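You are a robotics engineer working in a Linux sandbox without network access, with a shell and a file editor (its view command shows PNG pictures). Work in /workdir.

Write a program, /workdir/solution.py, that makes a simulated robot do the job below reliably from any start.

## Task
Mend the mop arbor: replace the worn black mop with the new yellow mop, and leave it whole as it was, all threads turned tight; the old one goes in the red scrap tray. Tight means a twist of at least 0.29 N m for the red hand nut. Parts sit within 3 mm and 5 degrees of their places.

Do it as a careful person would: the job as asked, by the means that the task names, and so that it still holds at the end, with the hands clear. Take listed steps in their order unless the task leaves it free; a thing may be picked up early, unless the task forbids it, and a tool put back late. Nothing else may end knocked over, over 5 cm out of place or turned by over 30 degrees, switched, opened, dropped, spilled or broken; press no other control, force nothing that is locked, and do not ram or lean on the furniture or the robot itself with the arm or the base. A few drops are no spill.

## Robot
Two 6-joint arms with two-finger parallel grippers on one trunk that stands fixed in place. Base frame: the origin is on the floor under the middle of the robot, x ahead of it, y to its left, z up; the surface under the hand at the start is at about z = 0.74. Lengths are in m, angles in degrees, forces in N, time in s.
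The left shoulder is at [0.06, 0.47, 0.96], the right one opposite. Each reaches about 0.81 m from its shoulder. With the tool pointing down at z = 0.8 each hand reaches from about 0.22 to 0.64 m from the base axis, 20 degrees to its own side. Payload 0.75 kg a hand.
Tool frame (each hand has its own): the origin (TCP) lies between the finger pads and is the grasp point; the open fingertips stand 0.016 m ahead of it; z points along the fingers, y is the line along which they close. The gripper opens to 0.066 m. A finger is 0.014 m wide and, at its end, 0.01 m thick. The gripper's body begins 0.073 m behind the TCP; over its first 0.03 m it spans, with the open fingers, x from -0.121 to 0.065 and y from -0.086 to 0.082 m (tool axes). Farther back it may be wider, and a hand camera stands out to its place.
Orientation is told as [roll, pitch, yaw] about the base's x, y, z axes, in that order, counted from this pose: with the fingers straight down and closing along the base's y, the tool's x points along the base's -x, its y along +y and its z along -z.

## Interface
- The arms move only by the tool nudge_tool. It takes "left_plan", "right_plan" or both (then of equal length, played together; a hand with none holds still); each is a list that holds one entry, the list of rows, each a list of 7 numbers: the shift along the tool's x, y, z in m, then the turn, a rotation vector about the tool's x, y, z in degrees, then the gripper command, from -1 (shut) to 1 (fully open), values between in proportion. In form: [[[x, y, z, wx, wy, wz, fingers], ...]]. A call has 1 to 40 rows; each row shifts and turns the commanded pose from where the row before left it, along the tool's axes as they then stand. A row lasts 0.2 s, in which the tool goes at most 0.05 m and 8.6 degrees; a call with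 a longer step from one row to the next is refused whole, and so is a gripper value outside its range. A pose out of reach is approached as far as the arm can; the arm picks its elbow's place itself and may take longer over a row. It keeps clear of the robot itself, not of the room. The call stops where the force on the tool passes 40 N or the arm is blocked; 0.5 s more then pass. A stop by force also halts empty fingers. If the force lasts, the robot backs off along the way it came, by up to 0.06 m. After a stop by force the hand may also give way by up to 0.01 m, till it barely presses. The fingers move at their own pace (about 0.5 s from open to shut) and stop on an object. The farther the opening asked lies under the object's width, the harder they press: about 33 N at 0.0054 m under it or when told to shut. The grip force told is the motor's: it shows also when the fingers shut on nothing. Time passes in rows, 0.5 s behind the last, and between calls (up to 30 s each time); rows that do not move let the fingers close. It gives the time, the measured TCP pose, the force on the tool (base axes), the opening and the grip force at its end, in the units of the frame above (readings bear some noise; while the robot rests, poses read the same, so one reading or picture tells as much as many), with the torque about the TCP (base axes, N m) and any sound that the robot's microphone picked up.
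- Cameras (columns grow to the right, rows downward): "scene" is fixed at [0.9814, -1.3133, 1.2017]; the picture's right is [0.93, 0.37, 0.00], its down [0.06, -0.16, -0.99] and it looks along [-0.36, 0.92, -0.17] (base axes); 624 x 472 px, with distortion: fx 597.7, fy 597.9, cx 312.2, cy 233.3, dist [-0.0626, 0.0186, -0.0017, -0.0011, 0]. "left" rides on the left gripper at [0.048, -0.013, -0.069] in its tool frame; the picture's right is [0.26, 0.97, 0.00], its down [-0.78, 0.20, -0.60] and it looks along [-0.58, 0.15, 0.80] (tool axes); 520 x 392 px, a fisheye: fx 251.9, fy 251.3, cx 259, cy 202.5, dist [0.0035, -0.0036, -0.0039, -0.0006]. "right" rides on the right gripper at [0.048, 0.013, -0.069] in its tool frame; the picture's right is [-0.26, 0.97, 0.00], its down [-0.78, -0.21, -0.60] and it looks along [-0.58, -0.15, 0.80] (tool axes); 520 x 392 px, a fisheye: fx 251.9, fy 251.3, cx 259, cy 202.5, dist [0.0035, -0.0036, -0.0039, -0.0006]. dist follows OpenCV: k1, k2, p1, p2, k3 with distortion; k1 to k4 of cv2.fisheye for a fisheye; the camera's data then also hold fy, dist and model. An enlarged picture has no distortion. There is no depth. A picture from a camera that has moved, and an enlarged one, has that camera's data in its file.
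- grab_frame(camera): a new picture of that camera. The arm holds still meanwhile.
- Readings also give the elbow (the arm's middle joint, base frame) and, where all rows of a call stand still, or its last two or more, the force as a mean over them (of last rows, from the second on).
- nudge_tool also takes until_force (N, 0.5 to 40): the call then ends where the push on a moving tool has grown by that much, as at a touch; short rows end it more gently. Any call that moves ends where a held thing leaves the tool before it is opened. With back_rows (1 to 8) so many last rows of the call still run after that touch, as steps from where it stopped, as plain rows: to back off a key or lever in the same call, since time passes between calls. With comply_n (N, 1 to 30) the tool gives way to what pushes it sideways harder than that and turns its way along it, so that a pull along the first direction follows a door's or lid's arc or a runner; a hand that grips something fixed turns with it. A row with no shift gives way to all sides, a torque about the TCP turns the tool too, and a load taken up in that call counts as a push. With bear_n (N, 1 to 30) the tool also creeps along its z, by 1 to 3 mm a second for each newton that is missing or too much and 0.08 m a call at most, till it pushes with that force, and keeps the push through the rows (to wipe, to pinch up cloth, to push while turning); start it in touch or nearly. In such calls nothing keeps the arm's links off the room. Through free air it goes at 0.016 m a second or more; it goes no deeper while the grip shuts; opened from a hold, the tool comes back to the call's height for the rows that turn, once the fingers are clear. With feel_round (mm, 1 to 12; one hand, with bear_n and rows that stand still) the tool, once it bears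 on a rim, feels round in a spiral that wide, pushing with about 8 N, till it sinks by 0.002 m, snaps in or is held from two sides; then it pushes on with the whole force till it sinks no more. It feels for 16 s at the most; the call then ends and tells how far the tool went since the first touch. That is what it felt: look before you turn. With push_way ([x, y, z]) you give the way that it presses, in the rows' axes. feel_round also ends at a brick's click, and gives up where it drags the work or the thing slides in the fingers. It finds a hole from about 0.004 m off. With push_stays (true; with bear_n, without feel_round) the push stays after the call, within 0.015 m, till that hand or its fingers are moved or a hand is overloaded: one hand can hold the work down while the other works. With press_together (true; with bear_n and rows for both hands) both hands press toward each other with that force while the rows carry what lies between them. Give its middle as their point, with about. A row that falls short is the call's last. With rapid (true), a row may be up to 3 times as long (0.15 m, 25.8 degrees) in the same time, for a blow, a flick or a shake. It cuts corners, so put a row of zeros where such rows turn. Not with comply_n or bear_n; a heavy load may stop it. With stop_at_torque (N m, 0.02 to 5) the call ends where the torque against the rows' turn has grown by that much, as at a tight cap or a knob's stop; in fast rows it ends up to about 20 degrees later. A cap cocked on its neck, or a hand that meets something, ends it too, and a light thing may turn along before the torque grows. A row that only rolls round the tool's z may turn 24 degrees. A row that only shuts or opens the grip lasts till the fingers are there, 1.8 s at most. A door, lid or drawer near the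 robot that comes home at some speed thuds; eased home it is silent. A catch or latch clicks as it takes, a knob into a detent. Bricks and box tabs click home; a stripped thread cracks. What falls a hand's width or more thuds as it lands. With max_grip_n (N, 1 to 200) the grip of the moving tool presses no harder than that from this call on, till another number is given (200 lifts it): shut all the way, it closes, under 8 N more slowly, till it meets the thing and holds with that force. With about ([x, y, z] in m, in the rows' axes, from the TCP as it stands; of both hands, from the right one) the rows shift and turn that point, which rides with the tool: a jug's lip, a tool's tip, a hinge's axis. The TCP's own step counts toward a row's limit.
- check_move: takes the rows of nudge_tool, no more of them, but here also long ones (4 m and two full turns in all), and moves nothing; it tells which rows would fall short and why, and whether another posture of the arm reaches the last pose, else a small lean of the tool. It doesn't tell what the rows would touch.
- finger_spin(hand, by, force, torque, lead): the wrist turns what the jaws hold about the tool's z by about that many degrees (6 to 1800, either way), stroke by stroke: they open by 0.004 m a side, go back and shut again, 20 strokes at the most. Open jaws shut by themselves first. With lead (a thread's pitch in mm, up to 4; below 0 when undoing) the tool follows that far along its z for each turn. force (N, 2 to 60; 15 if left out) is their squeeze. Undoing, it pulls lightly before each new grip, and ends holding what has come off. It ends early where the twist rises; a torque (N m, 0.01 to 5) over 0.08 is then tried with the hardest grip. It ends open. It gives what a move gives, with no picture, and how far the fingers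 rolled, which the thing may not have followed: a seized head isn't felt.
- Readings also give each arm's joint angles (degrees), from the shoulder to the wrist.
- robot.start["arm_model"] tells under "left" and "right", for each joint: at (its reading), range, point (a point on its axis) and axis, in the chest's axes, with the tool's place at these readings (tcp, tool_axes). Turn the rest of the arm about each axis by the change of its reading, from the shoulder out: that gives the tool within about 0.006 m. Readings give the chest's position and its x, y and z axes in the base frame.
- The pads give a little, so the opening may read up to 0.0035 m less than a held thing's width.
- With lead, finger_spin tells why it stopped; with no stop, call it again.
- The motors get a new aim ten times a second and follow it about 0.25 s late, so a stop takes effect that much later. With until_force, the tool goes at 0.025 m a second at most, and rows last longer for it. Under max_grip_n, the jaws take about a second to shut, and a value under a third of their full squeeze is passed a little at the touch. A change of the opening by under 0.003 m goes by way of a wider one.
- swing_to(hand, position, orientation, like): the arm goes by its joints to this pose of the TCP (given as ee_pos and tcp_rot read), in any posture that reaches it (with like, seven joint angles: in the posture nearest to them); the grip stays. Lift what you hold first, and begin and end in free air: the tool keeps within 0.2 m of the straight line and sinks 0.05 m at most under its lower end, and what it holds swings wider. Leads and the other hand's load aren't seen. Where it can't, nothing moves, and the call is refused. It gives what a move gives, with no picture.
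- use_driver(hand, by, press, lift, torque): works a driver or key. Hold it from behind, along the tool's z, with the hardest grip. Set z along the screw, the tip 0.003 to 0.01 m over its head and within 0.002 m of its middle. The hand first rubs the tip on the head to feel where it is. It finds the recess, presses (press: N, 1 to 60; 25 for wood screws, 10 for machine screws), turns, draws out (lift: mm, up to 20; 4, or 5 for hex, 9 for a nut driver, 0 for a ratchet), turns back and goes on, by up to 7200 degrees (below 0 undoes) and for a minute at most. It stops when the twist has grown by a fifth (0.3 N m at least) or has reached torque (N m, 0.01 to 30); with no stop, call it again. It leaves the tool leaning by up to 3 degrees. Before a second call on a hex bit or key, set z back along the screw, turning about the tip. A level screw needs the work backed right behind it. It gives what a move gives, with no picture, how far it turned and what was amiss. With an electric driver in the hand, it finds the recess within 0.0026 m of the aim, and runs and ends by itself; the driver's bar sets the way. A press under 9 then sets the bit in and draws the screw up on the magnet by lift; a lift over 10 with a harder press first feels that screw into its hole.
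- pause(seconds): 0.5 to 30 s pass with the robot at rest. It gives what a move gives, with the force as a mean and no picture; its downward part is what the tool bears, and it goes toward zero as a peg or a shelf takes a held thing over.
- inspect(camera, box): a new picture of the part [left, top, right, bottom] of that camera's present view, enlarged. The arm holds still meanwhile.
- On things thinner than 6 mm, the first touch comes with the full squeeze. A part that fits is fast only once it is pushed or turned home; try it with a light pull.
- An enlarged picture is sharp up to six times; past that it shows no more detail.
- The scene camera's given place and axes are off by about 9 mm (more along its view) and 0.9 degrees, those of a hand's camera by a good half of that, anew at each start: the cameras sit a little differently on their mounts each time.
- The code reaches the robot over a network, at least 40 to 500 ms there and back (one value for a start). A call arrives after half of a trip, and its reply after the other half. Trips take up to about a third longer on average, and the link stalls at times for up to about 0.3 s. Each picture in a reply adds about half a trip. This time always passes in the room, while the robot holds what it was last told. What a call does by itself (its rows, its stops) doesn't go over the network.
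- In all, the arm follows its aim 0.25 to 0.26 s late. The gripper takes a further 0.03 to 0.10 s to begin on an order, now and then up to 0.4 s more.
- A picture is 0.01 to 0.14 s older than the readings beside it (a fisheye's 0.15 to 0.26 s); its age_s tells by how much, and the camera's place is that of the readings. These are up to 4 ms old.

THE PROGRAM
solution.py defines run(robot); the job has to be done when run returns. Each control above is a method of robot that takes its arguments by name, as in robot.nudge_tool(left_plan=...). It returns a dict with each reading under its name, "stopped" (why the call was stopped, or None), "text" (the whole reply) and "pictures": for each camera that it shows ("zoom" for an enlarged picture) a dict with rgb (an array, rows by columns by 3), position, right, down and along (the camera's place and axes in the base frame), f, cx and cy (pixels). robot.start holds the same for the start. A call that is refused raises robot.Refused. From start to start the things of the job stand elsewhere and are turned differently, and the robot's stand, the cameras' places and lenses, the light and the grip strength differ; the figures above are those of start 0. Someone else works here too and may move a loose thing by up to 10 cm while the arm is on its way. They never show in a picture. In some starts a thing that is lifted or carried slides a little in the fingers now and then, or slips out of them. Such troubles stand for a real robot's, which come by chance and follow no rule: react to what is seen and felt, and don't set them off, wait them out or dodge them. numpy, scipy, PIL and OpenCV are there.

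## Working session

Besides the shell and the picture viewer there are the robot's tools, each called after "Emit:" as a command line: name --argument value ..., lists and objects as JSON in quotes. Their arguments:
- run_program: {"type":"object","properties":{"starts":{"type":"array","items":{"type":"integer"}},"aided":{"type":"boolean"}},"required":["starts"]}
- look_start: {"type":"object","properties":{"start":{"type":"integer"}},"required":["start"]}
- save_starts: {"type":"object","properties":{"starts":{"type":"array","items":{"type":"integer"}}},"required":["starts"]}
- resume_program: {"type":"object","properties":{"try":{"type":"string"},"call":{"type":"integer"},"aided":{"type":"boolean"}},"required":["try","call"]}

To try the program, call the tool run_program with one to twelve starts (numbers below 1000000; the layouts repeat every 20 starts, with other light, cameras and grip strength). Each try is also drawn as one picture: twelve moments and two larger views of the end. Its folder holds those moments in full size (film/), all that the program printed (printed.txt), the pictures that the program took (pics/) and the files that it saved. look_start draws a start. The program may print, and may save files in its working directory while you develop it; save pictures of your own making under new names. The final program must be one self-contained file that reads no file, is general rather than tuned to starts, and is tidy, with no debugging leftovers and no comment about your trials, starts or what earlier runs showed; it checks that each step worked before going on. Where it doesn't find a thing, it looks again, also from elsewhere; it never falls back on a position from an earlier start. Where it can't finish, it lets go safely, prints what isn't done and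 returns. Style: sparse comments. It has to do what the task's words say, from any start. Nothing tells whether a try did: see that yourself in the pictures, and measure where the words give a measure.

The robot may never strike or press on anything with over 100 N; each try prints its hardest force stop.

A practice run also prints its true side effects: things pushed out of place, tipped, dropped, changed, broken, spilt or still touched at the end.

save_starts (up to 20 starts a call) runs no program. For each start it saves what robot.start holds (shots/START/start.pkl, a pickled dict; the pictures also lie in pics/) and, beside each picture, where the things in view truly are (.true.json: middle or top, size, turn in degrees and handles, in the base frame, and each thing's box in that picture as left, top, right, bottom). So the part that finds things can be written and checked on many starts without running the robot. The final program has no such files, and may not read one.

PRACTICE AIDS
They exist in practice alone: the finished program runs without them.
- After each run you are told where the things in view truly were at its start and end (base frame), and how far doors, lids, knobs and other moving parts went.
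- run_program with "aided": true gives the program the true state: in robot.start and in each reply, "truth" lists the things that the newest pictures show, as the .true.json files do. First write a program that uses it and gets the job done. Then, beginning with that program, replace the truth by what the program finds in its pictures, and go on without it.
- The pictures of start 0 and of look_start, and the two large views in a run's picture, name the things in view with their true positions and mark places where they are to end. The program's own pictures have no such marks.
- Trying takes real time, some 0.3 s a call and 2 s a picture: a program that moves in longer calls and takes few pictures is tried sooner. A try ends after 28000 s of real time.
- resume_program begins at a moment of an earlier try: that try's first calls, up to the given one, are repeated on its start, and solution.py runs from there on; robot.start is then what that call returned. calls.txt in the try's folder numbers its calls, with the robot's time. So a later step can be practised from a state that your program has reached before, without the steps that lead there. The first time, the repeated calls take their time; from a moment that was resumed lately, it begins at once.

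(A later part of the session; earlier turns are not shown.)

```bash
cd /workdir/dev; cat p2_view.py p3_cal.py
```

```text
class View:
    """A picture of the hand camera, with the arm's joint angles when it was taken."""

    def __init__(self, picture, arm):
        self.rgb, self.joints, self.gap = picture["rgb"], arm.joints.copy(), arm.gap
        self.focal = np.array([picture["f"], picture["fy"]])
        self.middle = np.array([picture["cx"], picture["cy"]])
        self.fisheye = picture["dist"]
        axes = np.stack([picture["right"], picture["down"], picture["along"]], 1)
        self.mount_pos = arm.read_rot.T @ (picture["position"] - arm.read_pos)
        self.mount_rot = arm.read_rot.T @ Rotation.from_matrix(axes).as_matrix()
        self.white = None
        self.prepare()

    def prepare(self):
        self.smooth = cv2.GaussianBlur(self.rgb.astype(np.float32), (0, 0), 0.7)
        light = np.log(self.smooth + 20)
        dx, dy = cv2.Sobel(light, -1, 1, 0), cv2.Sobel(light, -1, 0, 1)
        strength = (dx * dx + dy * dy).sum(2) + 0.3
        self.edges = np.dstack([(dx * dx - dy * dy).sum(2) / strength, 2 * (dx * dy).sum(2) / strength])

    def place(self, arm, offsets, mount):
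        self.tool_pos, self.tool_rot, _ = arm.forward(self.joints + offsets)
        self.pos = self.tool_pos + self.tool_rot @ (self.mount_pos + mount[:3])
        self.rot = self.tool_rot @ turn(mount[3:]) @ self.mount_rot

    def mask(self, margin=3, hidden=()):
        """Marks the pixels that show neither a finger, the lens's border nor the hull of the hidden points."""
        clear = np.zeros(self.rgb.shape[:2], np.float32)
        clear[2:-2, 2:-2] = 1
        rows, columns = np.indices(clear.shape)
        clear[np.hypot(columns - self.middle[0], rows - self.middle[1]) > 0.485 * clear.shape[1]] = 0
        finger = FINGER + self.gap / 2 * Y
        for corners in chain(((finger * [1, side, 1]) @ self.tool_rot.T + self.tool_pos for side in (1, -1)), hidden):
            edges = np.linspace(corners[:, None], corners[None, :], 6)
            cv2.fillConvexPoly(clear, cv2.convexHull(self.project(edges.reshape(-1, 3)).astype(np.int32)), 0)
        self.clear = cv2.erode(clear, np.ones((2 * margin + 1, 2 * margin + 1)))

    def bend(self, theta):
        square = theta * theta
        k1, k2, k3, k4 = self.fisheye
        return theta * (1 + square * (k1 + square * (k2 + square * (k3 + square * k4))))

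    def project(self, points):
        local = (points - self.pos) @ self.rot
        aside = np.hypot(local[..., 0], local[..., 1]) + 1e-9
        theta = np.minimum(np.arctan2(aside, local[..., 2]), 1.5)
        return local[..., :2] * (self.bend(theta) / aside)[..., None] * self.focal + self.middle

    def sight(self, pixels):
        """Directions in the camera's own axes."""
        flat = (pixels - self.middle) / self.focal
        theta = bent = np.minimum(norm(flat), 1.3)
        for _ in range(5):
            theta = theta + bent - self.bend(theta)
        return np.concatenate([unit(flat) * np.sin(theta)[..., None], np.cos(theta)[..., None]], -1)

    def sample(self, pixels, image=None):
        pixels = pixels.astype(np.float32)
        return (cv2.remap(self.smooth if image is None else image, pixels, None, cv2.INTER_LINEAR),
                cv2.remap(self.clear, pixels, None, cv2.INTER_LINEAR) > 0.99)

    def from_above(self, grid, z):
        """The picture laid out on a level plane, and which of its cells are seen."""
        return self.sample(self.project(np.dstack([grid, np.full(grid.shape[:2], z)])))


def make_grid(low, high, cell):
    return np.stack(np.meshgrid(np.arange(low[0], high[0], cell), np.arange(low[1], high[1], cell), indexing="ij"), -1)


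def table_colour(view):
    rgb, seen = view.from_above(make_grid(*WORK_AREA, 0.006), TABLE)
    rgb = rgb[seen]
    rgb = rgb[(rgb.min(1) > 0.7 * rgb.max(1)) & (rgb.min(1) > 60)]
    return np.median(rgb, 0) if len(rgb) > 50 else np.full(3, 160.0)


def colour_share(rgb, colour):
    """How well each pixel has that colour, from 0 to 1. The table's colour is (1, 1, 1)."""
    r, g, b = np.moveaxis(rgb + 0.02, -1, 0)
    top, low = np.maximum(np.maximum(r, g), b), np.minimum(np.minimum(r, g), b)

    def over(value, limit, width):
        return np.clip((value - limit) / width + 0.5, 0, 1)

    if colour == "red":
        return over(1 - g / r, 0.25, 0.2) * over(b / g, 0.68, 0.2) * over(r, 0.3, 0.1)
    if colour == "yellow":
        return over(1 - b / g, 0.35, 0.2) * over(g / r, 0.7, 0.08) * over(r, 0.5, 0.2)
    if colour == "brass":
        return over(1 - b / g, 0.2, 0.2) * over(g / r, 0.55, 0.1) * over(r / g, 0.97, 0.05)
    if colour == "brown":
        return over(1 - b / g, 0.3, 0.2) * over(r / g, 1.4, 0.15) * over(r, 0.25, 0.1)
    if colour == "blue":
        return over(1 - r / b, 0.35, 0.2) * over(b, 0.3, 0.1)
    if colour == "black":
        return over(-top, -0.4, 0.15) * over(low / top, 0.5, 0.2)
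    grey, bluish = over(low / top, 0.7, 0.15), over(b / r, 1.03, 0.03)
    return grey * (1 - bluish) * over(low, 0.6, 0.2) if colour == "white" else grey * bluish


def ring_kernel(inner, outer, cell):
    reach = int(outer / cell) + 2
    offsets = np.stack(np.mgrid[-reach:reach + 1, -reach:reach + 1], -1) * cell
    r = norm(offsets)
    kernel = np.clip(np.minimum(r - inner, outer - r) / cell + 0.5, 0, 1)
    return (kernel / kernel.sum()).astype(np.float32), np.arctan2(offsets[..., 1], offsets[..., 0]).astype(np.float32)


def spread(image, kernel):
    return cv2.filter2D(image.astype(np.float32), -1, kernel, borderType=cv2.BORDER_CONSTANT)


def colour_map(view, part, grid, foot):
    """How much each cell looks like the middle of a ring of the part's colour."""
    cell = grid[1, 0, 0] - grid[0, 0, 0]
    inner, outer, level = part.band
    rgb, seen = view.from_above(grid, foot + level)
    share = colour_share(rgb / view.white, part.colour) * seen

    def mean(low, high, least):
        kernel = ring_kernel(low, high, cell)[0]
        return spread(share, kernel) / np.maximum(spread(seen, kernel), least)

    score = mean(inner, outer, 0.6)
    if part.colour not in ("white", "steel"):
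        score -= 2 * mean(part.radius * 1.25, part.radius * 1.25 + 0.012, 0.2) + mean(-1, inner * 0.5, 0.2)
    return score


def rim_map(view, part, grid, foot):
    """How much each cell looks like the middle of the part's rims."""
    cell = grid[1, 0, 0] - grid[0, 0, 0]
    score = 0
    for radius, level, _ in part.rims:
        rgb, seen = view.from_above(grid, foot + level)
        seen = cv2.erode(seen.astype(np.float32), np.ones((3, 3)))
        rgb = np.log(rgb + 20)
        dx, dy = cv2.Sobel(rgb, -1, 0, 1), cv2.Sobel(rgb, -1, 1, 0)
        strength = (dx * dx + dy * dy).sum(2) + 0.25
        kernel, way = ring_kernel(radius - cell, radius + cell, cell)
        along = spread(seen * (dx * dx - dy * dy).sum(2) / strength, kernel * np.cos(2 * way))
        across = spread(seen * 2 * (dx * dy).sum(2) / strength, kernel * np.sin(2 * way))
        score = score + (along + across) / np.maximum(spread(seen, kernel), 0.5)
    return score / len(part.rims)


def ring(up, count):
    """Directions all round one axis, or round each of several."""
    turns = np.linspace(0, 2 * np.pi, count, endpoint=False)[:, None]
    first = unit(np.cross([0.01, 1.0, 0.0], up))
    return np.cos(turns) * first[..., None, :] + np.sin(turns) * np.cross(up, first)[..., None, :]


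def rim_pixels(view, foot, up, rim, count):
    """The outline of a rim in the picture: its pixels, their normals and their heights on the part."""
    radius, top, bottom = rim
    out, foot, up = ring(up, count), foot[..., None, :], up[..., None, :]
    level = np.where((out * (view.pos - foot)).sum(-1) > radius, bottom, top)
    points = foot + radius * out + level[..., None] * up
    pixels = view.project(points)
    tangent = unit(view.project(points + 1e-4 * np.roll(out, -count // 4, -2)) - pixels)
    return pixels, tangent[..., ::-1] * [1, -1], level


def rim_support(view, part, feet, ups, blur):
    """For each of many poses, how well the picture's edges run along the part's rims."""
    edges, score = cv2.GaussianBlur(view.edges, (0, 0), blur), 0
    for rim in part.rims:
        pixels, normals, _ = rim_pixels(view, feet, ups, rim, 28)
        found, seen = view.sample(pixels, edges)
        x, y = normals[..., 0], normals[..., 1]
        along = found[..., 0] * (x * x - y * y) + found[..., 1] * 2 * x * y
        score = score + (seen * along).sum(1) / (seen.sum(1) + 6)
    return score / len(part.rims)


def rim_edges(view, part, foot, up, reach):
    """The edges near the part's rims: sight lines, each with its rim's radius and height. Also how many were sought."""
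    found, total = [], 0
    width = np.clip(reach * view.focal[0] / norm(foot - view.pos), 2.0, 14.0)
    steps = np.arange(-width - 1, width + 1.01, 0.5)
    for rim in part.rims:
        pixels, normals, level = rim_pixels(view, foot, up, rim, 72)
        profile, seen = view.sample(pixels[:, None] + steps[:, None] * normals[:, None])
        slope = norm(profile[:, 2:] - profile[:, :-2])
        peak = slope[:, 1:-1].argmax(1) + 1
        before, top, after = (slope[np.arange(len(peak)), peak + i] for i in (-1, 0, 1))
        shift = steps[peak + 1] + 0.25 * (before - after) / np.minimum(before - 2 * top + after, -1e-3)
        good = seen.all(1) & (top > 2.5) & (top >= before) & (top >= after)
        total += seen.all(1).sum()
        sight = view.sight(pixels + shift[:, None] * normals)
        found.append(np.c_[sight, np.full(len(level), rim[0]), level][good])
    return np.vstack(found), total


def rim_misses(view, edges, foot, up):
    """How far each sight line passes from its rim, in pixels."""
    lines = edges[:, :3] @ view.rot.T
    fall = lines @ up
    far = ((foot - view.pos) @ up + edges[:, 4]) / fall
    out = view.pos + far[:, None] * lines - foot - edges[:, 4:5] * up
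    slant = np.hypot(1, (unit(out) * lines).sum(1) / fall)
    return (norm(out) - edges[:, 3]) / (far * slant) * view.focal[0]


def tint(view, part, shares, feet, ups):
    """For each of many poses, how much of the part's top has its colour."""
    inner, outer, level = part.band
    radii = np.tile(np.linspace(inner, outer, 5)[1:-1], 12)[:, None]
    found, seen = view.sample(view.project(feet[:, None] + radii * ring(ups, 36) + level * ups[:, None]), shares)
    return (found * seen).sum(1) / np.maximum(seen.sum(1), 6)


@dataclass
class Pose:
    """Where a part is. Share and tint say how much of its rims and its colour a picture showed there."""
    foot: np.ndarray
    up: np.ndarray
    share: float = 0.0
    tint: float = 1.0

    @property
    def good(self):
        return self.share > 0.42 and self.tint > 0.4

    @property
    def tilt(self):
        return angle(self.up, Z)

    @property
    def toppled(self):
        return self.tilt > 40

    @property
    def upturned(self):
        return self.tilt > 140


def outline(part, pose):
    """Points round the edges of the part's solids."""
    out = ring(pose.up, 36)
    return np.vstack([pose.foot + level * pose.up + radius * out
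                      for _, radius, *levels in part.solids for level in levels])


def fit_part(view, part, foot, up=Z, reach=0.003, rise=0.002, tilt=1e-4):
    """Fits the part's rims to the picture; rise and tilt say how far its height and axis may be off."""
    basis = np.vstack([ring(up, 4)[:2], up])

    def pose(x):
        axis = unit(up + tilt * x[3:] @ basis[:2])
        return foot + part.height * (up - axis) + (x[:3] * [0.01, 0.01, rise]) @ basis, axis

    x = np.zeros(5)
    for width in sorted({reach, max(reach / 2, 0.0008), 0.0008, 0.0005}, reverse=True):
        edges, total = rim_edges(view, part, *pose(x), width)
        if len(edges) < 12:
            return Pose(foot, up)
        x = least_squares(lambda v: np.r_[rim_misses(view, edges, *pose(v)), np.repeat(v, 8) * 0.25], x,
                          loss="cauchy", f_scale=0.5 if width < reach else 1.5, max_nfev=25).x
    limit = max(0.8, 0.0004 * view.focal[0] / norm(foot - view.pos))
    count = (abs(rim_misses(view, edges, *pose(x))) < limit).sum()
    return Pose(*pose(x), count / max(total, 30 * len(part.rims)))


def locate(view, part, guess, aside, rise, tilt, count=1200):
    """Searches round a guessed pose. The limits are in metres and degrees."""
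    random = np.random.default_rng(0)
    basis = np.vstack([ring(guess.up, 4)[:2], guess.up])
    top = guess.foot + part.height * guess.up
    sight = unit(top - view.pos)
    # Height is sought along the line of sight, where it changes the picture least.
    ways = np.vstack([basis[:2], sight / min(sight @ guess.up, -0.3)])
    limits = np.array([aside, aside, rise, np.radians(tilt), np.radians(tilt)])

    def poses(x):
        ups = unit(guess.up + x[..., 3:] @ basis[:2])
        return top + x[..., :3] @ ways - part.height * ups, ups

    shares = colour_share(view.smooth / view.white, part.colour).astype(np.float32)
    if part.colour in ("white", "steel"):
        # Glare hides the difference between the two.
        shares[view.smooth.max(2) > 250] = 0.5
    pixel = norm(top - view.pos) / view.focal[0]
    x = random.uniform(-1, 1, (2 * count, 5)) * limits
    x[:count // 2] *= 0.35
    for blur, scatter in ((2.2, 0.22), (1.5, 0.12), (1.0, 0.06), (0.7, 0.03), (0.5, 0)):
        score = rim_support(view, part, *poses(x), blur) + 0.3 * tint(view, part, shares, *poses(x))
        score -= 0.01 * ((x / limits) ** 2).sum(1)
        best = x[np.argsort(-score)[:24]]
        jitter = scatter * limits
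        jitter[:2] = np.minimum(jitter[:2], blur * pixel)
        x = np.repeat(best, count // 48, 0) + random.normal(size=(count // 48 * 24, 5)) * jitter
    fits = [fit_part(view, part, *poses(start), reach, rise / 2, np.radians(tilt) / 2)
            for start, reach in ((best[0], 0.001), (np.zeros(5), 0.0015))]
    for fit in fits:
        fit.tint = tint(view, part, shares, fit.foot[None], fit.up[None])[0]
    return fits[1] if fits[1].good and fits[1].share > fits[0].share + 0.1 else fits[0]


def covered(part, eye, sights, feet, ups):
    """For many poses, the solid that each sight line meets first, or -1 where it meets none."""
    eye, sights, ups = (np.float32(v) for v in (eye - feet, sights, ups))
    height, climb = (eye * ups).sum(1)[:, None], ups @ sights.T + 1e-7
    a, b, c = 1.00001 - climb ** 2, eye @ sights.T - height * climb, norm(eye)[:, None] ** 2 - height ** 2
    nearest, first = np.full_like(a, np.inf), np.full(a.shape, -1, np.int8)
    for index, (_, radius, bottom, top) in enumerate(part.solids):
        root = np.sqrt(np.maximum(b * b - a * (c - radius ** 2), 0))
        faces = (bottom - height) / climb, (top - height) / climb
        enter = np.maximum(np.minimum(*faces), (-b - root) / a)
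        met = enter < np.minimum(np.minimum(np.maximum(*faces), (root - b) / a), nearest)
        nearest[met], first[met] = enter[met], index
    ends = np.array([-height / climb, (part.height - height) / climb])
    first[(a * ends ** 2 + 2 * b * ends + c < BORE ** 2).all(0)] = -1
    return first


def locate_by_colour(view, part, guess, aside, rise, tilt, count=480):
    """Like locate, for a part that may lie any way up: matches its solids to the patches of their colours."""
    random = np.random.default_rng(0)
    level = np.mean(part.solids[0][2:])
    middle = guess.foot + level * guess.up
    sight = unit(middle - view.pos)
    basis = np.vstack([ring(sight, 4)[:2], sight])
    reach = part.radius + aside + 0.004
    points = middle + make_grid((-reach, -reach), (reach, reach), reach / 24) @ basis[:2]
    rgb, seen = view.sample(view.project(points))
    sights = unit(points - view.pos)[seen]
    brightened = 3 * rgb[seen] / view.white
    shares = np.array([colour_share(brightened, solid[0]) for solid in part.solids])

    def scores(shifts, ups):
        first = covered(part, view.pos, sights, middle + shifts @ basis - level * ups, ups)
        areas = np.array([(first == index).sum(1) for index in range(len(shares))]) + 1.0
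        hits = np.array([(first == index) @ share for index, share in enumerate(shares)]) + 0.5
        filled = hits / areas
        return 2 * hits[0] / (areas[0] + shares[0].sum() + 10) - 0.2 * (1 - filled[1:]).sum(0), filled[0]

    limits = np.array([aside, aside, rise])
    shifts = random.uniform(-0.6, 0.6, (2 * count, 3)) * limits
    ups = unit(guess.up + np.radians(tilt) / 2 * random.normal(size=(2 * count, 3)))
    for scatter in (0.3, 0.2, 0.12, 0.07, 0.04, 0.02):
        # Poses with the top towards the camera and away from it look alike, so the best of both kinds are kept.
        order = np.argsort(-scores(shifts, ups)[0])
        facing = (ups @ sight)[order] < 0
        best = np.resize(np.r_[order[facing][:8], order[~facing][:8]], count)
        jitter = scatter * random.normal(size=(2, count, 3))
        shifts = np.clip(shifts[best] + jitter[0] * [0.008, 0.008, rise], -limits, limits)
        ups = unit(ups[best] + jitter[1] * min(1.0, np.radians(2 * tilt)))
    match, filled = scores(shifts, ups)
    best = match.argmax()
    return Pose(middle + shifts[best] @ basis - level * ups[best], ups[best], 2 * match[best] - 1, filled[best])


def patches(view, part, level):
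    """Where on a level the picture has a patch of the part's colour and about its size."""
    grid = make_grid(*WORK_AREA, 0.002)
    rgb, seen = view.from_above(grid, level + part.height)
    mask = seen & (colour_share(rgb / view.white, part.colour) > 0.5)
    _, _, stats, middles = cv2.connectedComponentsWithStats(mask.astype(np.uint8))
    size = stats[:, cv2.CC_STAT_AREA] * 0.002 ** 2 / (np.pi * part.radius ** 2)
    return [Pose(at(grid[0, 0] + 0.002 * middle[::-1], level), Z) for middle in middles[(size > 0.12) & (size < 3)]]


def candidates(view, part, level):
    """The places on a level that look most like the part."""
    grid = make_grid(*WORK_AREA, 0.002)
    score, found = rim_map(view, part, grid, level) + colour_map(view, part, grid, level), []
    for _ in range(4):
        place = grid[np.unravel_index(score.argmax(), score.shape)]
        found.append(Pose(at(place, level), Z))
        score[norm(grid - place) < 0.03] = -9
    return found


def spot(view, part, foot, least=0.65):
    """The rough place of a coloured part, or None."""
    grid = make_grid(*WORK_AREA, 0.002)
    score = colour_map(view, part, grid, foot)
    if score.max() < least:
        return None
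    near = norm(grid - grid[np.unravel_index(score.argmax(), score.shape)]) < 0.02
    return grid[near & (score > score.max() - 0.04)].mean(0)


def calibrate(arm, views):
    """Finds the joint offsets, the camera's mount, the table's height and the arbor's and new mop's places."""
    spreads = np.r_[np.radians([0.01, 2, 2, 2, 2, 2]), np.full(3, 0.005), np.radians([0.5, 0.5, 0.5]), 0.005]

    def apply(x):
        values = x[:13] * spreads
        for view in views:
            view.place(arm, values[:6], values[6:12])
        table = TABLE + values[12]
        arbor, new = x[13:15] / 100, x[15:17] / 100
        return {NUT: at(arbor, table + SEAT[NUT]), TOP_MOP: at(arbor, table + SEAT[WHITE]), YELLOW: at(new, table)}

    apply(np.zeros(17))
    sights, places = [], {NUT: [], YELLOW: []}
    for view in views:
        view.mask(10)
        for part, foot in ((NUT, TABLE + SEAT[NUT]), (YELLOW, TABLE)):
            place = spot(view, part, foot)
            if place is not None:
                places[part].append(place)
                sights.append((view, part, view.sight(view.project(at(place, foot + part.band[2])))))
    if len(places[NUT]) < 4 or len(places[YELLOW]) < 2:
        raise Trouble("the arbor and the new mop were not seen well enough")

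    def rough(x):
        feet = apply(x)
        misses = [unit(feet[part] + part.band[2] * Z - view.pos) - view.rot @ sight for view, part, sight in sights]
        return np.r_[np.concatenate(misses) * 100, x[:13] * 0.5]

    x = np.r_[np.zeros(13), np.median(places[NUT], 0) * 100, np.median(places[YELLOW], 0) * 100]
    for scale in (3.0, 0.7):
        x = least_squares(rough, x, loss="cauchy", f_scale=scale, max_nfev=30).x

    def fine(x):
        feet = apply(x)
        misses = [rim_misses(view, edges, feet[part], Z) for view, part, edges in rims]
        return np.r_[np.concatenate(misses), np.repeat(x[:13], 16) * 0.25]

    rims = []
    for part, foot in apply(x).items():
        for view in views:
            view.mask()
            fit = fit_part(view, part, foot, reach=0.005, rise=0.004, tilt=0.01)
            if fit.good and norm(fit.foot - foot) < 0.012:
                rims.append((view, part, rim_edges(view, part, fit.foot, fit.up, 0.0005)[0]))
    if len(rims) < 10:
        raise Trouble("the arbor and the new mop were not seen well enough")
    for scale in (2.0, 0.5):
        x = least_squares(fine, x, loss="cauchy", f_scale=scale, max_nfev=20).x
    if np.median(abs(fine(x))) > 0.8:
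        raise Trouble("the pictures do not agree with each other")
    values, feet = x[:13] * spreads, apply(x)
    note("calibrated", len(sights), len(rims), np.median(abs(fine(x))), np.degrees(values[:6]), values[6:9] * 1000, np.degrees(values[9:12]), feet[NUT], feet[YELLOW])
    return values[:6], values[6:12], feet[YELLOW][2], feet[NUT][:2], feet[YELLOW][:2]
```

```bash
cd /workdir/dev; cat p4_map.py; sed -n 1,330p p5_job.py
```

```text
def bare_table(views, grid, table, known):
    """Which cells look like bare table or lie under a known part, and which were seen at all."""
    bare, looks = np.zeros((2,) + grid.shape[:2])
    for view in views:
        rgb, seen = view.from_above(grid, table)
        rgb = np.log((rgb + 5) / (table_colour(view) + 5))
        light = cv2.medianBlur(rgb.mean(2).astype(np.float32), 3)
        step = cv2.morphologyEx(light, cv2.MORPH_GRADIENT, np.ones((3, 3)))
        odd = (np.ptp(rgb, axis=2) > 0.15) | (light < -0.8) | (step > 0.2)
        inside = cv2.erode(seen.astype(np.uint8), np.ones((5, 5))) > 0
        weight = inside * ((view.pos[2] - table) / norm(np.dstack([grid, np.full(seen.shape, table)]) - view.pos)) ** 4
        bare += weight * (cv2.dilate((odd & inside).astype(np.uint8), np.ones((3, 3))) == 0)
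        looks += weight
    free = (bare >= 0.6 * looks) | known
    _, labels, stats, _ = cv2.connectedComponentsWithStats((~free).astype(np.uint8))
    return free | (stats[:, cv2.CC_STAT_AREA] < 40)[labels], looks > 0.1


def find_tray(views, table):
    """The middle of the red tray and the turn of its sides, or None."""
    cell = 0.002
    grid = make_grid(WORK_AREA[0], np.add(WORK_AREA[1], 0.08), cell)
    red, looks = np.zeros(grid.shape[:2]), np.zeros(grid.shape[:2])
    for view in views:
        rgb, seen = view.from_above(grid, table + TRAY_HEIGHT)
        red += seen * colour_share(rgb / view.white, "red")
        looks += seen
    offsets = np.stack(np.mgrid[-75:76, -75:76], -1) * cell
    balance, best = (2 * red - looks) / np.maximum(looks, 1), (0.0, None, None)
    for yaw in np.radians(np.arange(0, 90, 3)):
        beyond = abs(offsets @ turn(yaw * Z)[:2, :2]).max(2) - TRAY_WIDTH / 2
        inner, outer = (beyond < 0) & (beyond > -0.015), (beyond >= 0) & (beyond < 0.01)
        score = spread(balance, (inner / inner.sum() - outer / outer.sum()).astype(np.float32)) / 2
        if score.max() > best[0]:
            best = score.max(), grid[np.unravel_index(score.argmax(), score.shape)], yaw
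    note("tray", best)
    return best[1:] if best[0] > 0.45 else None


def clearance(points, pos, rot):
    """The least distance of the points from the open hand as it comes down; below zero where one is inside it."""
    points = points[norm(points[:, :2] - pos[:2]) < 0.3]
    lifts = (0.0, 0.05, 0.1) if angle(rot[:, 2], -Z) > 15 else (0.0,)
    local = np.vstack([(points - pos - lift * Z) @ rot for lift in lifts])
    beyond = np.maximum(HAND[:, :1] - local, local - HAND[:, 1:])
    return (norm(np.maximum(beyond, 0)) + np.minimum(beyond.max(-1), 0)).min(initial=1.0)


def overhang(rot):
    """How far the gripper's body and camera reach below the TCP."""
    return max(-rot[2] @ [x, y, box[1, 2]] for box in HAND[:3] for x in box[:, 0] for y in box[:, 1])


class Bench:
    """Where things were last seen, and where the table is free."""

    def __init__(self, views, table, axis, new):
        self.table, self.axis = table, axis
        self.top = at(axis, table + SHAFT_TOP)
        self.places = {part: Pose(self.seat(part), Z) for part in STACK}
        self.places[YELLOW] = Pose(at(new, table), Z)
        self.tray = find_tray(views, table)
        self.grid = make_grid(*WORK_AREA, CELL)
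        free, seen = bare_table(views, self.grid, table, self.under_parts())
        # Blank paper looks like table, so only areas that come near the arbor count.
        core = cv2.morphologyEx((free & seen).astype(np.uint8), cv2.MORPH_OPEN, np.ones((7, 7)))
        labels = cv2.connectedComponents(core)[1]
        near = norm(self.grid - axis) < 0.25
        self.bare = np.isin(labels, np.flatnonzero(np.bincount(labels[near & (core > 0)]) > 300))
        self.free = self.bare
        known = near | (norm(self.grid - new) < 0.1) | (self.beyond_tray(self.grid) < 0.04)
        self.standing = self.grid[::3, ::3][(~self.free & seen & ~known)[::3, ::3]]

    def seat(self, part):
        return at(self.axis, self.table + SEAT[part])

    def shaft(self, bottom, rings):
        return np.vstack([at(self.axis, z) + BORE * ring(Z, 8) for z in np.linspace(bottom, self.top[2], rings)])

    def off_axis(self, pose):
        return norm(pose.foot[:2] - self.axis)

    def on_shaft(self, pose):
        return self.off_axis(pose) < 0.007 and pose.foot[2] < self.top[2]

    def beyond_tray(self, places):
        if self.tray is None:
            return np.full(places.shape[:-1], np.inf)
        middle, yaw = self.tray
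        return abs((places - middle) @ turn(yaw * Z)[:2, :2]).max(-1) - TRAY_WIDTH / 2

    def under_parts(self):
        return np.any([norm(self.grid - pose.foot[:2]) < part.radius + 0.012
                       for part, pose in self.places.items() if not self.on_shaft(pose)], 0)

    def update_free(self, view, place):
        free, _ = bare_table([view], self.grid, self.table, self.under_parts())
        self.free = np.where(norm(self.grid - place) < 0.12, self.bare & free, self.free)

    def lookalikes(self, part):
        """The outlines of the larger things that have a small part's colour."""
        if part is COLLAR:
            return [outline(other, self.places[other])[::3] for other in (YELLOW, BROWN)]
        if self.tray is None:
            return []
        middle, yaw = self.tray
        corners = np.array(list(product((-0.5, 0.5), (-0.5, 0.5), (0, 1)))) * [TRAY_WIDTH, TRAY_WIDTH, TRAY_HEIGHT]
        return [at(middle, self.table) + corners @ turn(yaw * Z).T]

    def accessible(self, pose):
        return norm(self.standing - pose.foot[:2]).min(initial=1.0) > 0.012

    def levels(self, part, place, reach=0.0):
        """The heights of the things on which a part could lie at a place, or within reach of it."""
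        levels = [self.table + TRAY_FLOOR * (self.beyond_tray(place) < 0)]
        for other, pose in self.places.items():
            tops = [top for _, radius, _, top in other.solids if norm(pose.foot[:2] - place) < radius + reach]
            if tops and other is not part:
                levels.append(pose.foot[2] + max(tops))
        if abs(self.beyond_tray(place)) < reach:
            levels.append(self.table + TRAY_HEIGHT)
        if norm(place - self.axis) < reach:
            levels.append(self.top[2])
        return np.array(levels)

    def bears(self, part, pose):
        """Whether a pose is neither in mid-air nor under the table."""
        lowest = outline(part, pose)[:, 2].min()
        return self.table - 0.015 < lowest < self.levels(part, pose.foot[:2], part.radius).max() + 0.015

    def settled(self, part, pose, eye):
        """Puts a toppled part, seen from the eye, straight and onto whatever it lies on."""
        middle, up = pose.foot + part.height / 2 * pose.up, pose.up
        if pose.tilt > 160:
            up = -Z
        elif abs(pose.tilt - 90) < 15:
            up = unit(up * [1, 1, 0])
        pose = replace(pose, foot=middle - part.height / 2 * up, up=up)
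        rise = min(self.levels(part, middle[:2]) - outline(part, pose)[:, 2].min(), key=abs)
        if abs(rise) < 0.02:
            pose.foot = pose.foot + (middle - eye) * rise / (middle - eye)[2]
        return pose

    def obstacles(self, without):
        """Points on everything that the hand could meet."""
        points = [self.shaft(self.table, 12)]
        points += [outline(part, pose) for part, pose in self.places.items() if part is not without]
        tray = self.grid[abs(self.beyond_tray(self.grid) + 0.003) < 0.0015][::2]
        stand = np.c_[np.full(60, STAND_EDGE[0]), np.linspace(WORK_AREA[0][1], WORK_AREA[1][1], 60)]
        for places, z in ((tray, self.table + TRAY_HEIGHT), (stand, STAND_EDGE[1]),
                          (self.standing, self.table + 0.02), (self.standing, self.table + 0.11)):
            points.append(np.c_[places, np.full(len(places), z)])
        return np.vstack(points)

    def spots(self, parts, arm):
        """Shares out free places with as much room between them as there is; parts that tumble get the nearest."""
        free = cv2.distanceTransform(np.pad(self.free, 1).astype(np.uint8), cv2.DIST_L2, 5)[1:-1, 1:-1] * CELL
        places, free = self.grid[::3, ::3].reshape(-1, 2), free[::3, ::3].ravel()
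        away, reach = norm(places - self.axis), norm(places - arm.shoulder[:2])
        free = np.min([free, away - 0.13, self.beyond_tray(places)] + [
            norm(places - pose.foot[:2]) - part.radius for part, pose in self.places.items() if part not in parts], 0)
        free[(reach < 0.24) | (reach > 0.54) | (places[:, 0] < STAND_EDGE[0] + 0.09)] = 0
        obstacles = self.obstacles(None)

        @lru_cache(None)
        def open_to_hand(index):
            pos = at(places[index], self.table + TIP)
            return any(clearance(obstacles, pos, hand_axes(arm.yaw_at(pos) + roll)) > 0.014 for roll in ROLLS)

        widest = sorted(parts, key=lambda part: (-part.radius, part is not WHITE))
        tumbling = sorted(widest, key=lambda part: part not in TUMBLING)
        plans = chain(product([tumbling], (0.025, 0.018, 0.012)), product([widest], (0.018, 0.012, 0.006)))
        for order, margin in plans:
            room, spots = free, {}
            for part in order:
                fitting = np.flatnonzero(room > max(part.radius, 0.045) + margin)
                index = next(filter(open_to_hand, fitting[np.argsort(away[fitting])]), None)
                if index is not None:
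                    spots[part] = places[index]
                    room = np.minimum(room, norm(places - places[index]) - part.radius)
            if len(spots) == len(parts):
                break
        return spots


def grip_place(part, pose, rot):
    """Where the TCP stands with the fingertips just over the part's shoulder, or round a part that lies on its rim."""
    foot, up, level = pose.foot, pose.up, part.grip_level
    if pose.upturned:
        foot, up, level = foot + part.height * up, -up, 0.002
    elif pose.toppled:
        return foot + np.mean(part.solids[0][2:]) * up - rot @ (PAD - 0.002 * Z)
    depth = max((PAD - corner) @ rot.T @ up for corner in FINGER[:2])
    return foot + (level + depth) * up - rot @ PAD


def upright_lean(up):
    """The hand's lean at which an axis, given in the tool's axes, points straight up."""
    return np.degrees(np.arctan2(-up[0], -up[2]))


class Job:
    def __init__(self, robot):
        self.robot = robot
        self.arm = Arm(robot, "left")
        self.mount = np.zeros(6)
        self.white = None
        self.bench = None
        self.high = TABLE + SHAFT_TOP + 0.06
        self.part = self.held = None
        self.fallen = set()

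    # Looking

    def look(self):
        self.arm.rest()
        reply = self.robot.grab_frame(camera=self.arm.side)
        view = View(reply["pictures"][self.arm.side], self.arm)
        view.place(self.arm, self.arm.offsets, self.mount)
        view.mask()
        view.white = table_colour(view) if self.white is None else self.white
        note_view(view, reply)
        return view

    def look_from(self, place, z, roll=0.0, lean=0.0):
        """Looks from over a place, or from as near to it as the arm gets."""
        arm = self.arm
        way = np.asarray(place)[:2] - arm.shoulder[:2]
        rot = hand_axes(arm.yaw_at(place) + roll, lean)
        for reach in np.arange(max(norm(way), 0.25), 0.2, -0.02):
            pos = at(arm.shoulder[:2] + reach * unit(way), z)
            if arm.reaches(pos, rot):
                self.travel(pos, rot)
                return self.look()
        raise Trouble("a place to look from is out of reach")

    def lookouts(self):
        for place in ((0.38, 0.32), (0.40, 0.12), (0.36, 0.55), (0.52, 0.25), (0.28, 0.2)):
            yield self.look_from(place, 1.05, 0, -15)

    def see(self, view, part, guess, aside, rise, tilt):
        """The part's pose in a picture, sought round the guess."""
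        bench, hidden = self.bench, []
        if bench.on_shaft(guess) and part is not NUT and guess.foot[2] + part.height < bench.top[2] - 0.003:
            hidden = [bench.shaft(guess.foot[2] + part.height, 2)]
        if self.held is None and bench.on_shaft(guess) and guess.foot[2] < bench.top[2] - 0.008:
            guess, tilt = Pose(guess.foot, Z), 2
        view.mask(3, hidden)
        pose = locate(view, part, guess, aside, rise, tilt)
        if part is NUT and bench.on_shaft(pose) and self.held is None:
            # The nut's ring is too small to tell its distance, but its line of sight crosses the shaft.
            sight = pose.foot + part.height * Z - view.pos
            sight = sight / sight[2]
            pose.foot = pose.foot + sight * ((bench.axis - pose.foot[:2]) @ sight[:2]) / (sight[:2] @ sight[:2] + 0.02)
        note_pose(part, pose, guess)
        return pose

    def see_lying(self, view, part, guess, aside=0.015, rise=0.015, tilt=180):
        """The same for a small part that may have landed any way up."""
        view.mask(3, self.bench.lookalikes(part))
        pose = locate_by_colour(view, part, guess, aside, rise, tilt)
        if part is COLLAR and pose.upturned:
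            pose = replace(pose, foot=pose.foot + part.height * pose.up, up=-pose.up)
        pose = self.bench.settled(part, pose, view.pos)
        note_pose(part, pose, guess, 'colour')
        return pose

    def survey(self, attempt):
        """Looks round, calibrates the arm and its camera on the arbor and the new mop, and maps the table."""
        views, seen = [], {}
        for view in self.lookouts():
            views.append(view)
            for part, foot in ((NUT, TABLE + SEAT[NUT]), (YELLOW, TABLE)):
                place = spot(view, part, foot)
                if place is not None:
                    seen[part] = place
            if len(views) >= 3 and len(seen) == 2:
                break
        else:
            raise Trouble("the arbor and the new mop were not both found")
        arbor, new, swing = seen[NUT], seen[YELLOW], 12 * attempt
        views += [self.look_from(new, 1.0, swing, -10), self.look_from((arbor + new) / 2, 1.03, 50 + swing)]
        views += [self.look_from(arbor, z, roll + swing, lean) for z, roll, lean in ARBOR_VIEWS]
        self.arm.offsets, self.mount, table, axis, new = calibrate(self.arm, views)
        self.arm.read(self.arm.reply)
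        self.white = np.median([view.white for view in views[:5]], 0)
        self.bench = Bench(views, table, axis, new)
        self.high = table + SHAFT_TOP + 0.06
        note_keep(offsets=self.arm.offsets, mount=self.mount, table=table, axis=axis, new=new, start={k: v for k, v in self.robot.start.items() if k != 'pictures'})
        note_frame(self.bench)

    def examine(self, part, guess, aside=0.01, rise=0.006, tilt=6):
        """Looks at the guessed pose from just over it. Gives the part's pose, or None."""
        rot = self.grip_axes(part, guess)
        if rot is None:
            view = self.look_from(guess.foot, self.high)
        else:
            self.travel(grip_place(part, guess, rot) + 0.05 * Z, rot)
            view = self.look()
        pose = self.see(view, part, guess, aside, rise, tilt)
        if pose.share < 0.6 or not pose.good:
            wider = self.see(view, part, guess, 0.02, 0.015, 25)
            pose = wider if wider.good and wider.share > pose.share + 0.1 else pose
        return pose if pose.good and self.bench.bears(part, pose) else None

    def examine_sidelong(self, part, guess):
        """Looks at a small part from the side, which shows what way up it lies. Gives its pose, or None."""
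        arm = self.arm
        for roll in (0, 80, -80, 130, -130):
            yaw = arm.yaw_at(guess.foot) + roll
            pos, rot = at(guess.foot - 0.15 * turn(Z * np.radians(yaw)) @ X, self.high), hand_axes(yaw, 15)
            if norm((pos - arm.shoulder)[:2]) > 0.22 and arm.reaches(pos, rot):
                self.travel(pos, rot)
                pose = self.see_lying(self.look(), part, guess)
                if pose.good and pose.toppled:
                    view = self.look_from(pose.foot, self.high - 0.02, 0, -15)
                    above = self.see_lying(view, part, pose, 0.008, 0.008, 10)
                    return above if above.good else pose
                if pose.good or pose.tint < 0.2:
                    return pose if pose.good else None
        return None

    def search(self, view, part):
        """The poses at which a picture seems to show the part, the likeliest first."""
        bench = self.bench
        cloth = bench.levels(part, bench.axis + [0.05, 0]).max()

        def guesses(seek):
            return ([guess for guess in seek(view, part, bench.table) if bench.accessible(guess)]
                    + [guess for guess in seek(view, part, cloth) if bench.off_axis(guess) < 0.09])

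        view.mask()
        poses = [self.see(view, part, guess, 0.012, 0.015, 25) for guess in guesses(candidates)]
        if part in TUMBLING:
            view.mask(3, bench.lookalikes(part))
            poses += [self.see_lying(view, part, guess) for guess in guesses(patches)]
        for z in np.arange(bench.seat(part)[2], bench.top[2] + 0.01, 0.02):
            poses.append(self.see(view, part, Pose(at(bench.axis, z), Z), 0.012, 0.015, 25))
        return sorted((pose for pose in poses if pose.good and bench.bears(part, pose)), key=lambda pose: -pose.share)

    def find(self, part):
        """Brings the open hand over the part and gives its pose."""
        bench = self.bench
        last = bench.places[part]
        near = (self.look_from(last.foot, 1.0, roll, -15) for roll in (0, 100, -100))
        elsewhere = (guess for view in chain(near, self.lookouts()) for guess in self.search(view, part)[:2])
        for guess in chain([last], elsewhere):
            pose = None
            if part in TUMBLING and not bench.on_shaft(guess) and (part in self.fallen or guess is not last):
                pose = self.examine_sidelong(part, guess)
            if pose is not None and pose.toppled:
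                self.fallen.add(part)
            elif pose is not None or not guess.toppled:
                pose = self.examine(part, pose or guess)
            if pose is not None:
                if not pose.toppled:
                    self.fallen.discard(part)
                bench.places[part] = pose
                return pose
        raise Trouble(f"the {part.name} was not found")

    def find_tray(self):
        bench = self.bench
        near = [] if bench.tray is None else [bench.tray[0]]
        for view in chain((self.look_from(place, 1.0) for place in near), self.lookouts()):
            tray = find_tray([view], bench.table)
            if tray is not None:
                bench.tray = tray
                return
        raise Trouble("the scrap tray was not found")

    # Moving

    def aloft(self, place, rot):
        """The hand's axes at the safe height over a place: those given, or with less lean. None if out of reach."""
        lean = angle(rot[:, 2], -Z)
        for limit in (lean, 28, 15, 0):
            eased = turn(unit(np.cross(Z, rot[:, 2])) * np.radians(max(0, lean - limit))) @ rot
            if self.arm.reaches(at(place, max(place[2], self.high)), eased):
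                return eased
        return None

    def approachable(self, pos, rot):
        return self.arm.reaches(pos, rot) and self.arm.reaches(pos + 0.1 * Z, rot) and self.aloft(pos, rot) is not None

    def climb(self, pos, rot):
        """Goes straight up or down; the lean changes only well above the table."""
        arm = self.arm
        level = self.bench.table + 0.12 if self.bench else TABLE
        if angle(rot[:, 2], arm.rot[:, 2]) > 8 and (pos[2] - level) * (arm.pos[2] - level) < 0:
            arm.move(at(pos, level), rot if pos[2] < level else None, 0.02)
        arm.move(pos, rot, 0.02)

    def rise(self):
        arm = self.arm
        if arm.pos[2] < self.high - 0.015:
            rot = self.aloft(arm.pos, arm.rot)
            self.climb(at(arm.pos, self.high), arm.rot if rot is None else rot)

    def travel(self, pos, rot):
        """Goes to a pose, by way of the safe height unless it is nearly there."""
        arm = self.arm
        if norm((pos - arm.pos)[:2]) > 0.02 or norm(turn_of(rot @ arm.rot.T)) > 0.2:
            over, eased = at(pos, max(pos[2], self.high)), self.aloft(pos, rot)
            if eased is None:
                raise OutOfReach("a pose is out of reach")
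            self.rise()
            rolls = np.array([arm.roll_at(arm.pos, arm.rot), arm.roll_at(over, eased)])
            try:
                if abs(rolls[1] - rolls[0] + arm.yaw_at(over) - arm.yaw_at(arm.pos)) > 150:
                    raise OutOfReach("the wrist has to go the long way round")
                arm.move(over, eased, 0.03)
            except OutOfReach:
                between = at(arm.shoulder[:2] + 0.38 * unit((arm.pos + pos - 2 * arm.shoulder)[:2]), self.high)
                arm.move(between, hand_axes(arm.yaw_at(between) + rolls.mean()), 0.03)
                arm.move(over, eased, 0.03)
        if norm(pos - arm.pos) > 0.01 or norm(turn_of(rot @ arm.rot.T)) > 0.04:
            self.climb(pos, rot)

    def grip_axes(self, part, pose):
        """The way of holding the hand that keeps it clearest of everything else, or None."""
        arm, bench = self.arm, self.bench
        natural = arm.yaw_at(pose.foot)
        if bench.on_shaft(pose):
            return hand_axes(natural, BLACK_LEAN if part is BLACK else 0)
        obstacles = bench.obstacles(part)
        obstacles = obstacles[obstacles[:, 2] > outline(part, pose)[:, 2].min() + 0.002]
        options = []
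        for roll, lean in product(range(-150, 151, 10), GRIP_LEANS):
            rot = hand_axes(natural + roll, lean)
            pos, up = grip_place(part, pose, rot), rot.T @ pose.up
            along, across = upright_lean(up), abs(np.degrees(np.arcsin(up[1])))
            if pose.toppled:
                cost = max(0, abs(along - np.clip(along, *LEAN_RANGE)) - 15) / 8 + abs(lean) / 100 + max(0, across - 5) / 2
            else:
                cost = abs(along - BLACK_LEAN * (part is BLACK)) / 15 + max(0, across - 3) / 3
                cost += 2 * (along < SHAFT_LEAN_RANGE[0] + 4) + 50 * (abs(along) > 33)
            if pos[2] - overhang(rot) > bench.table + 0.004 and across < 25:
                room = clearance(obstacles, pos, rot)
                options.append((cost + abs(roll) / 100 + 400 * max(0, 0.012 - room), room, pos, rot))
        for _, room, pos, rot in sorted(options, key=lambda option: option[0]):
            if room > -0.004 and self.approachable(pos, rot):
                note('  grip axes', round(arm.roll_at(pos, rot)), round(upright_lean(rot[2])), room)
                return rot
        return None

    def held_pose(self):
        return Pose(self.arm.pos + self.arm.rot @ self.held.foot, self.arm.rot @ self.held.up)

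    def hold(self, part, pose):
        """Notes how the part lies in the fingers, which centre it between them."""
        arm = self.arm
        self.part = part
        self.held = Pose(arm.rot.T @ (pose.foot - arm.pos) * [1, 0, 1], unit(arm.rot.T @ pose.up * [1, 0, 1]))

    def gripping(self):
        return self.held is not None and -0.005 < self.arm.gap - self.part.grip_width < 0.003

    def check_grip(self):
        if not self.gripping():
            raise Trouble(f"the {self.part.name} has slipped")

    def check_held(self):
        """Measures anew how the part lies in the fingers, and gives its pose."""
        arm, part = self.arm, self.part
        view = self.look()
        self.check_grip()
        if abs(self.held_lean()) > 40:
            return self.held_pose()
        pose = self.see(view, part, self.held_pose(), 0.006, 0.005, 8)
        if pose.share < 0.6 or not pose.good:
            wider = self.see(view, part, self.held_pose(), 0.012, 0.01, 35)
            pose = wider if wider.good and wider.share > pose.share + 0.1 else pose
        if not pose.good:
            raise Trouble(f"the {part.name} is not seen in the fingers")
        self.held = Pose(arm.rot.T @ (pose.foot - arm.pos), unit(arm.rot.T @ pose.up * [1, 0, 1]))
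        note('  held', self.held.foot * 1000, self.held_lean())
        return pose

    def held_lean(self):
        return upright_lean(self.held.up)

    def level_axes(self, place, roll=0.0, more=0.0):
        """The hand's axes over a place at which the held part is level, or leans by so much more."""
        return hand_axes(self.arm.yaw_at(place) + roll, np.clip(self.held_lean(), *LEAN_RANGE) + more)

    def tool_place(self, foot, rot):
        return foot - rot @ self.held.foot

    def release(self):
        arm, bench = self.arm, self.bench
        if self.held is not None:
            pose = self.held_pose()
            if not self.gripping():
                level = bench.levels(self.part, pose.foot[:2]).max()
                pose.foot[2] = min(pose.foot[2], level + self.part.height * pose.toppled)
            if not self.gripping() or pose.tilt > 15:
                self.fallen.add(self.part)
            bench.places[self.part] = pose
        self.part = self.held = None
        arm.grip(FULL_GAP)
        if arm.gap < FULL_GAP - 0.004:
            arm.rest(4)

    def close_on(self, part, pose):
        arm = self.arm
        arm.grip(0, max_grip_n=60)
        self.hold(part, pose)
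        if not self.gripping():
            arm.rest(4)
        note_arm(arm, 'gripped')
        if not self.gripping():
            raise Trouble(f"the fingers did not close on the {part.name}")

    def reach_for(self, part, pose, rot):
```

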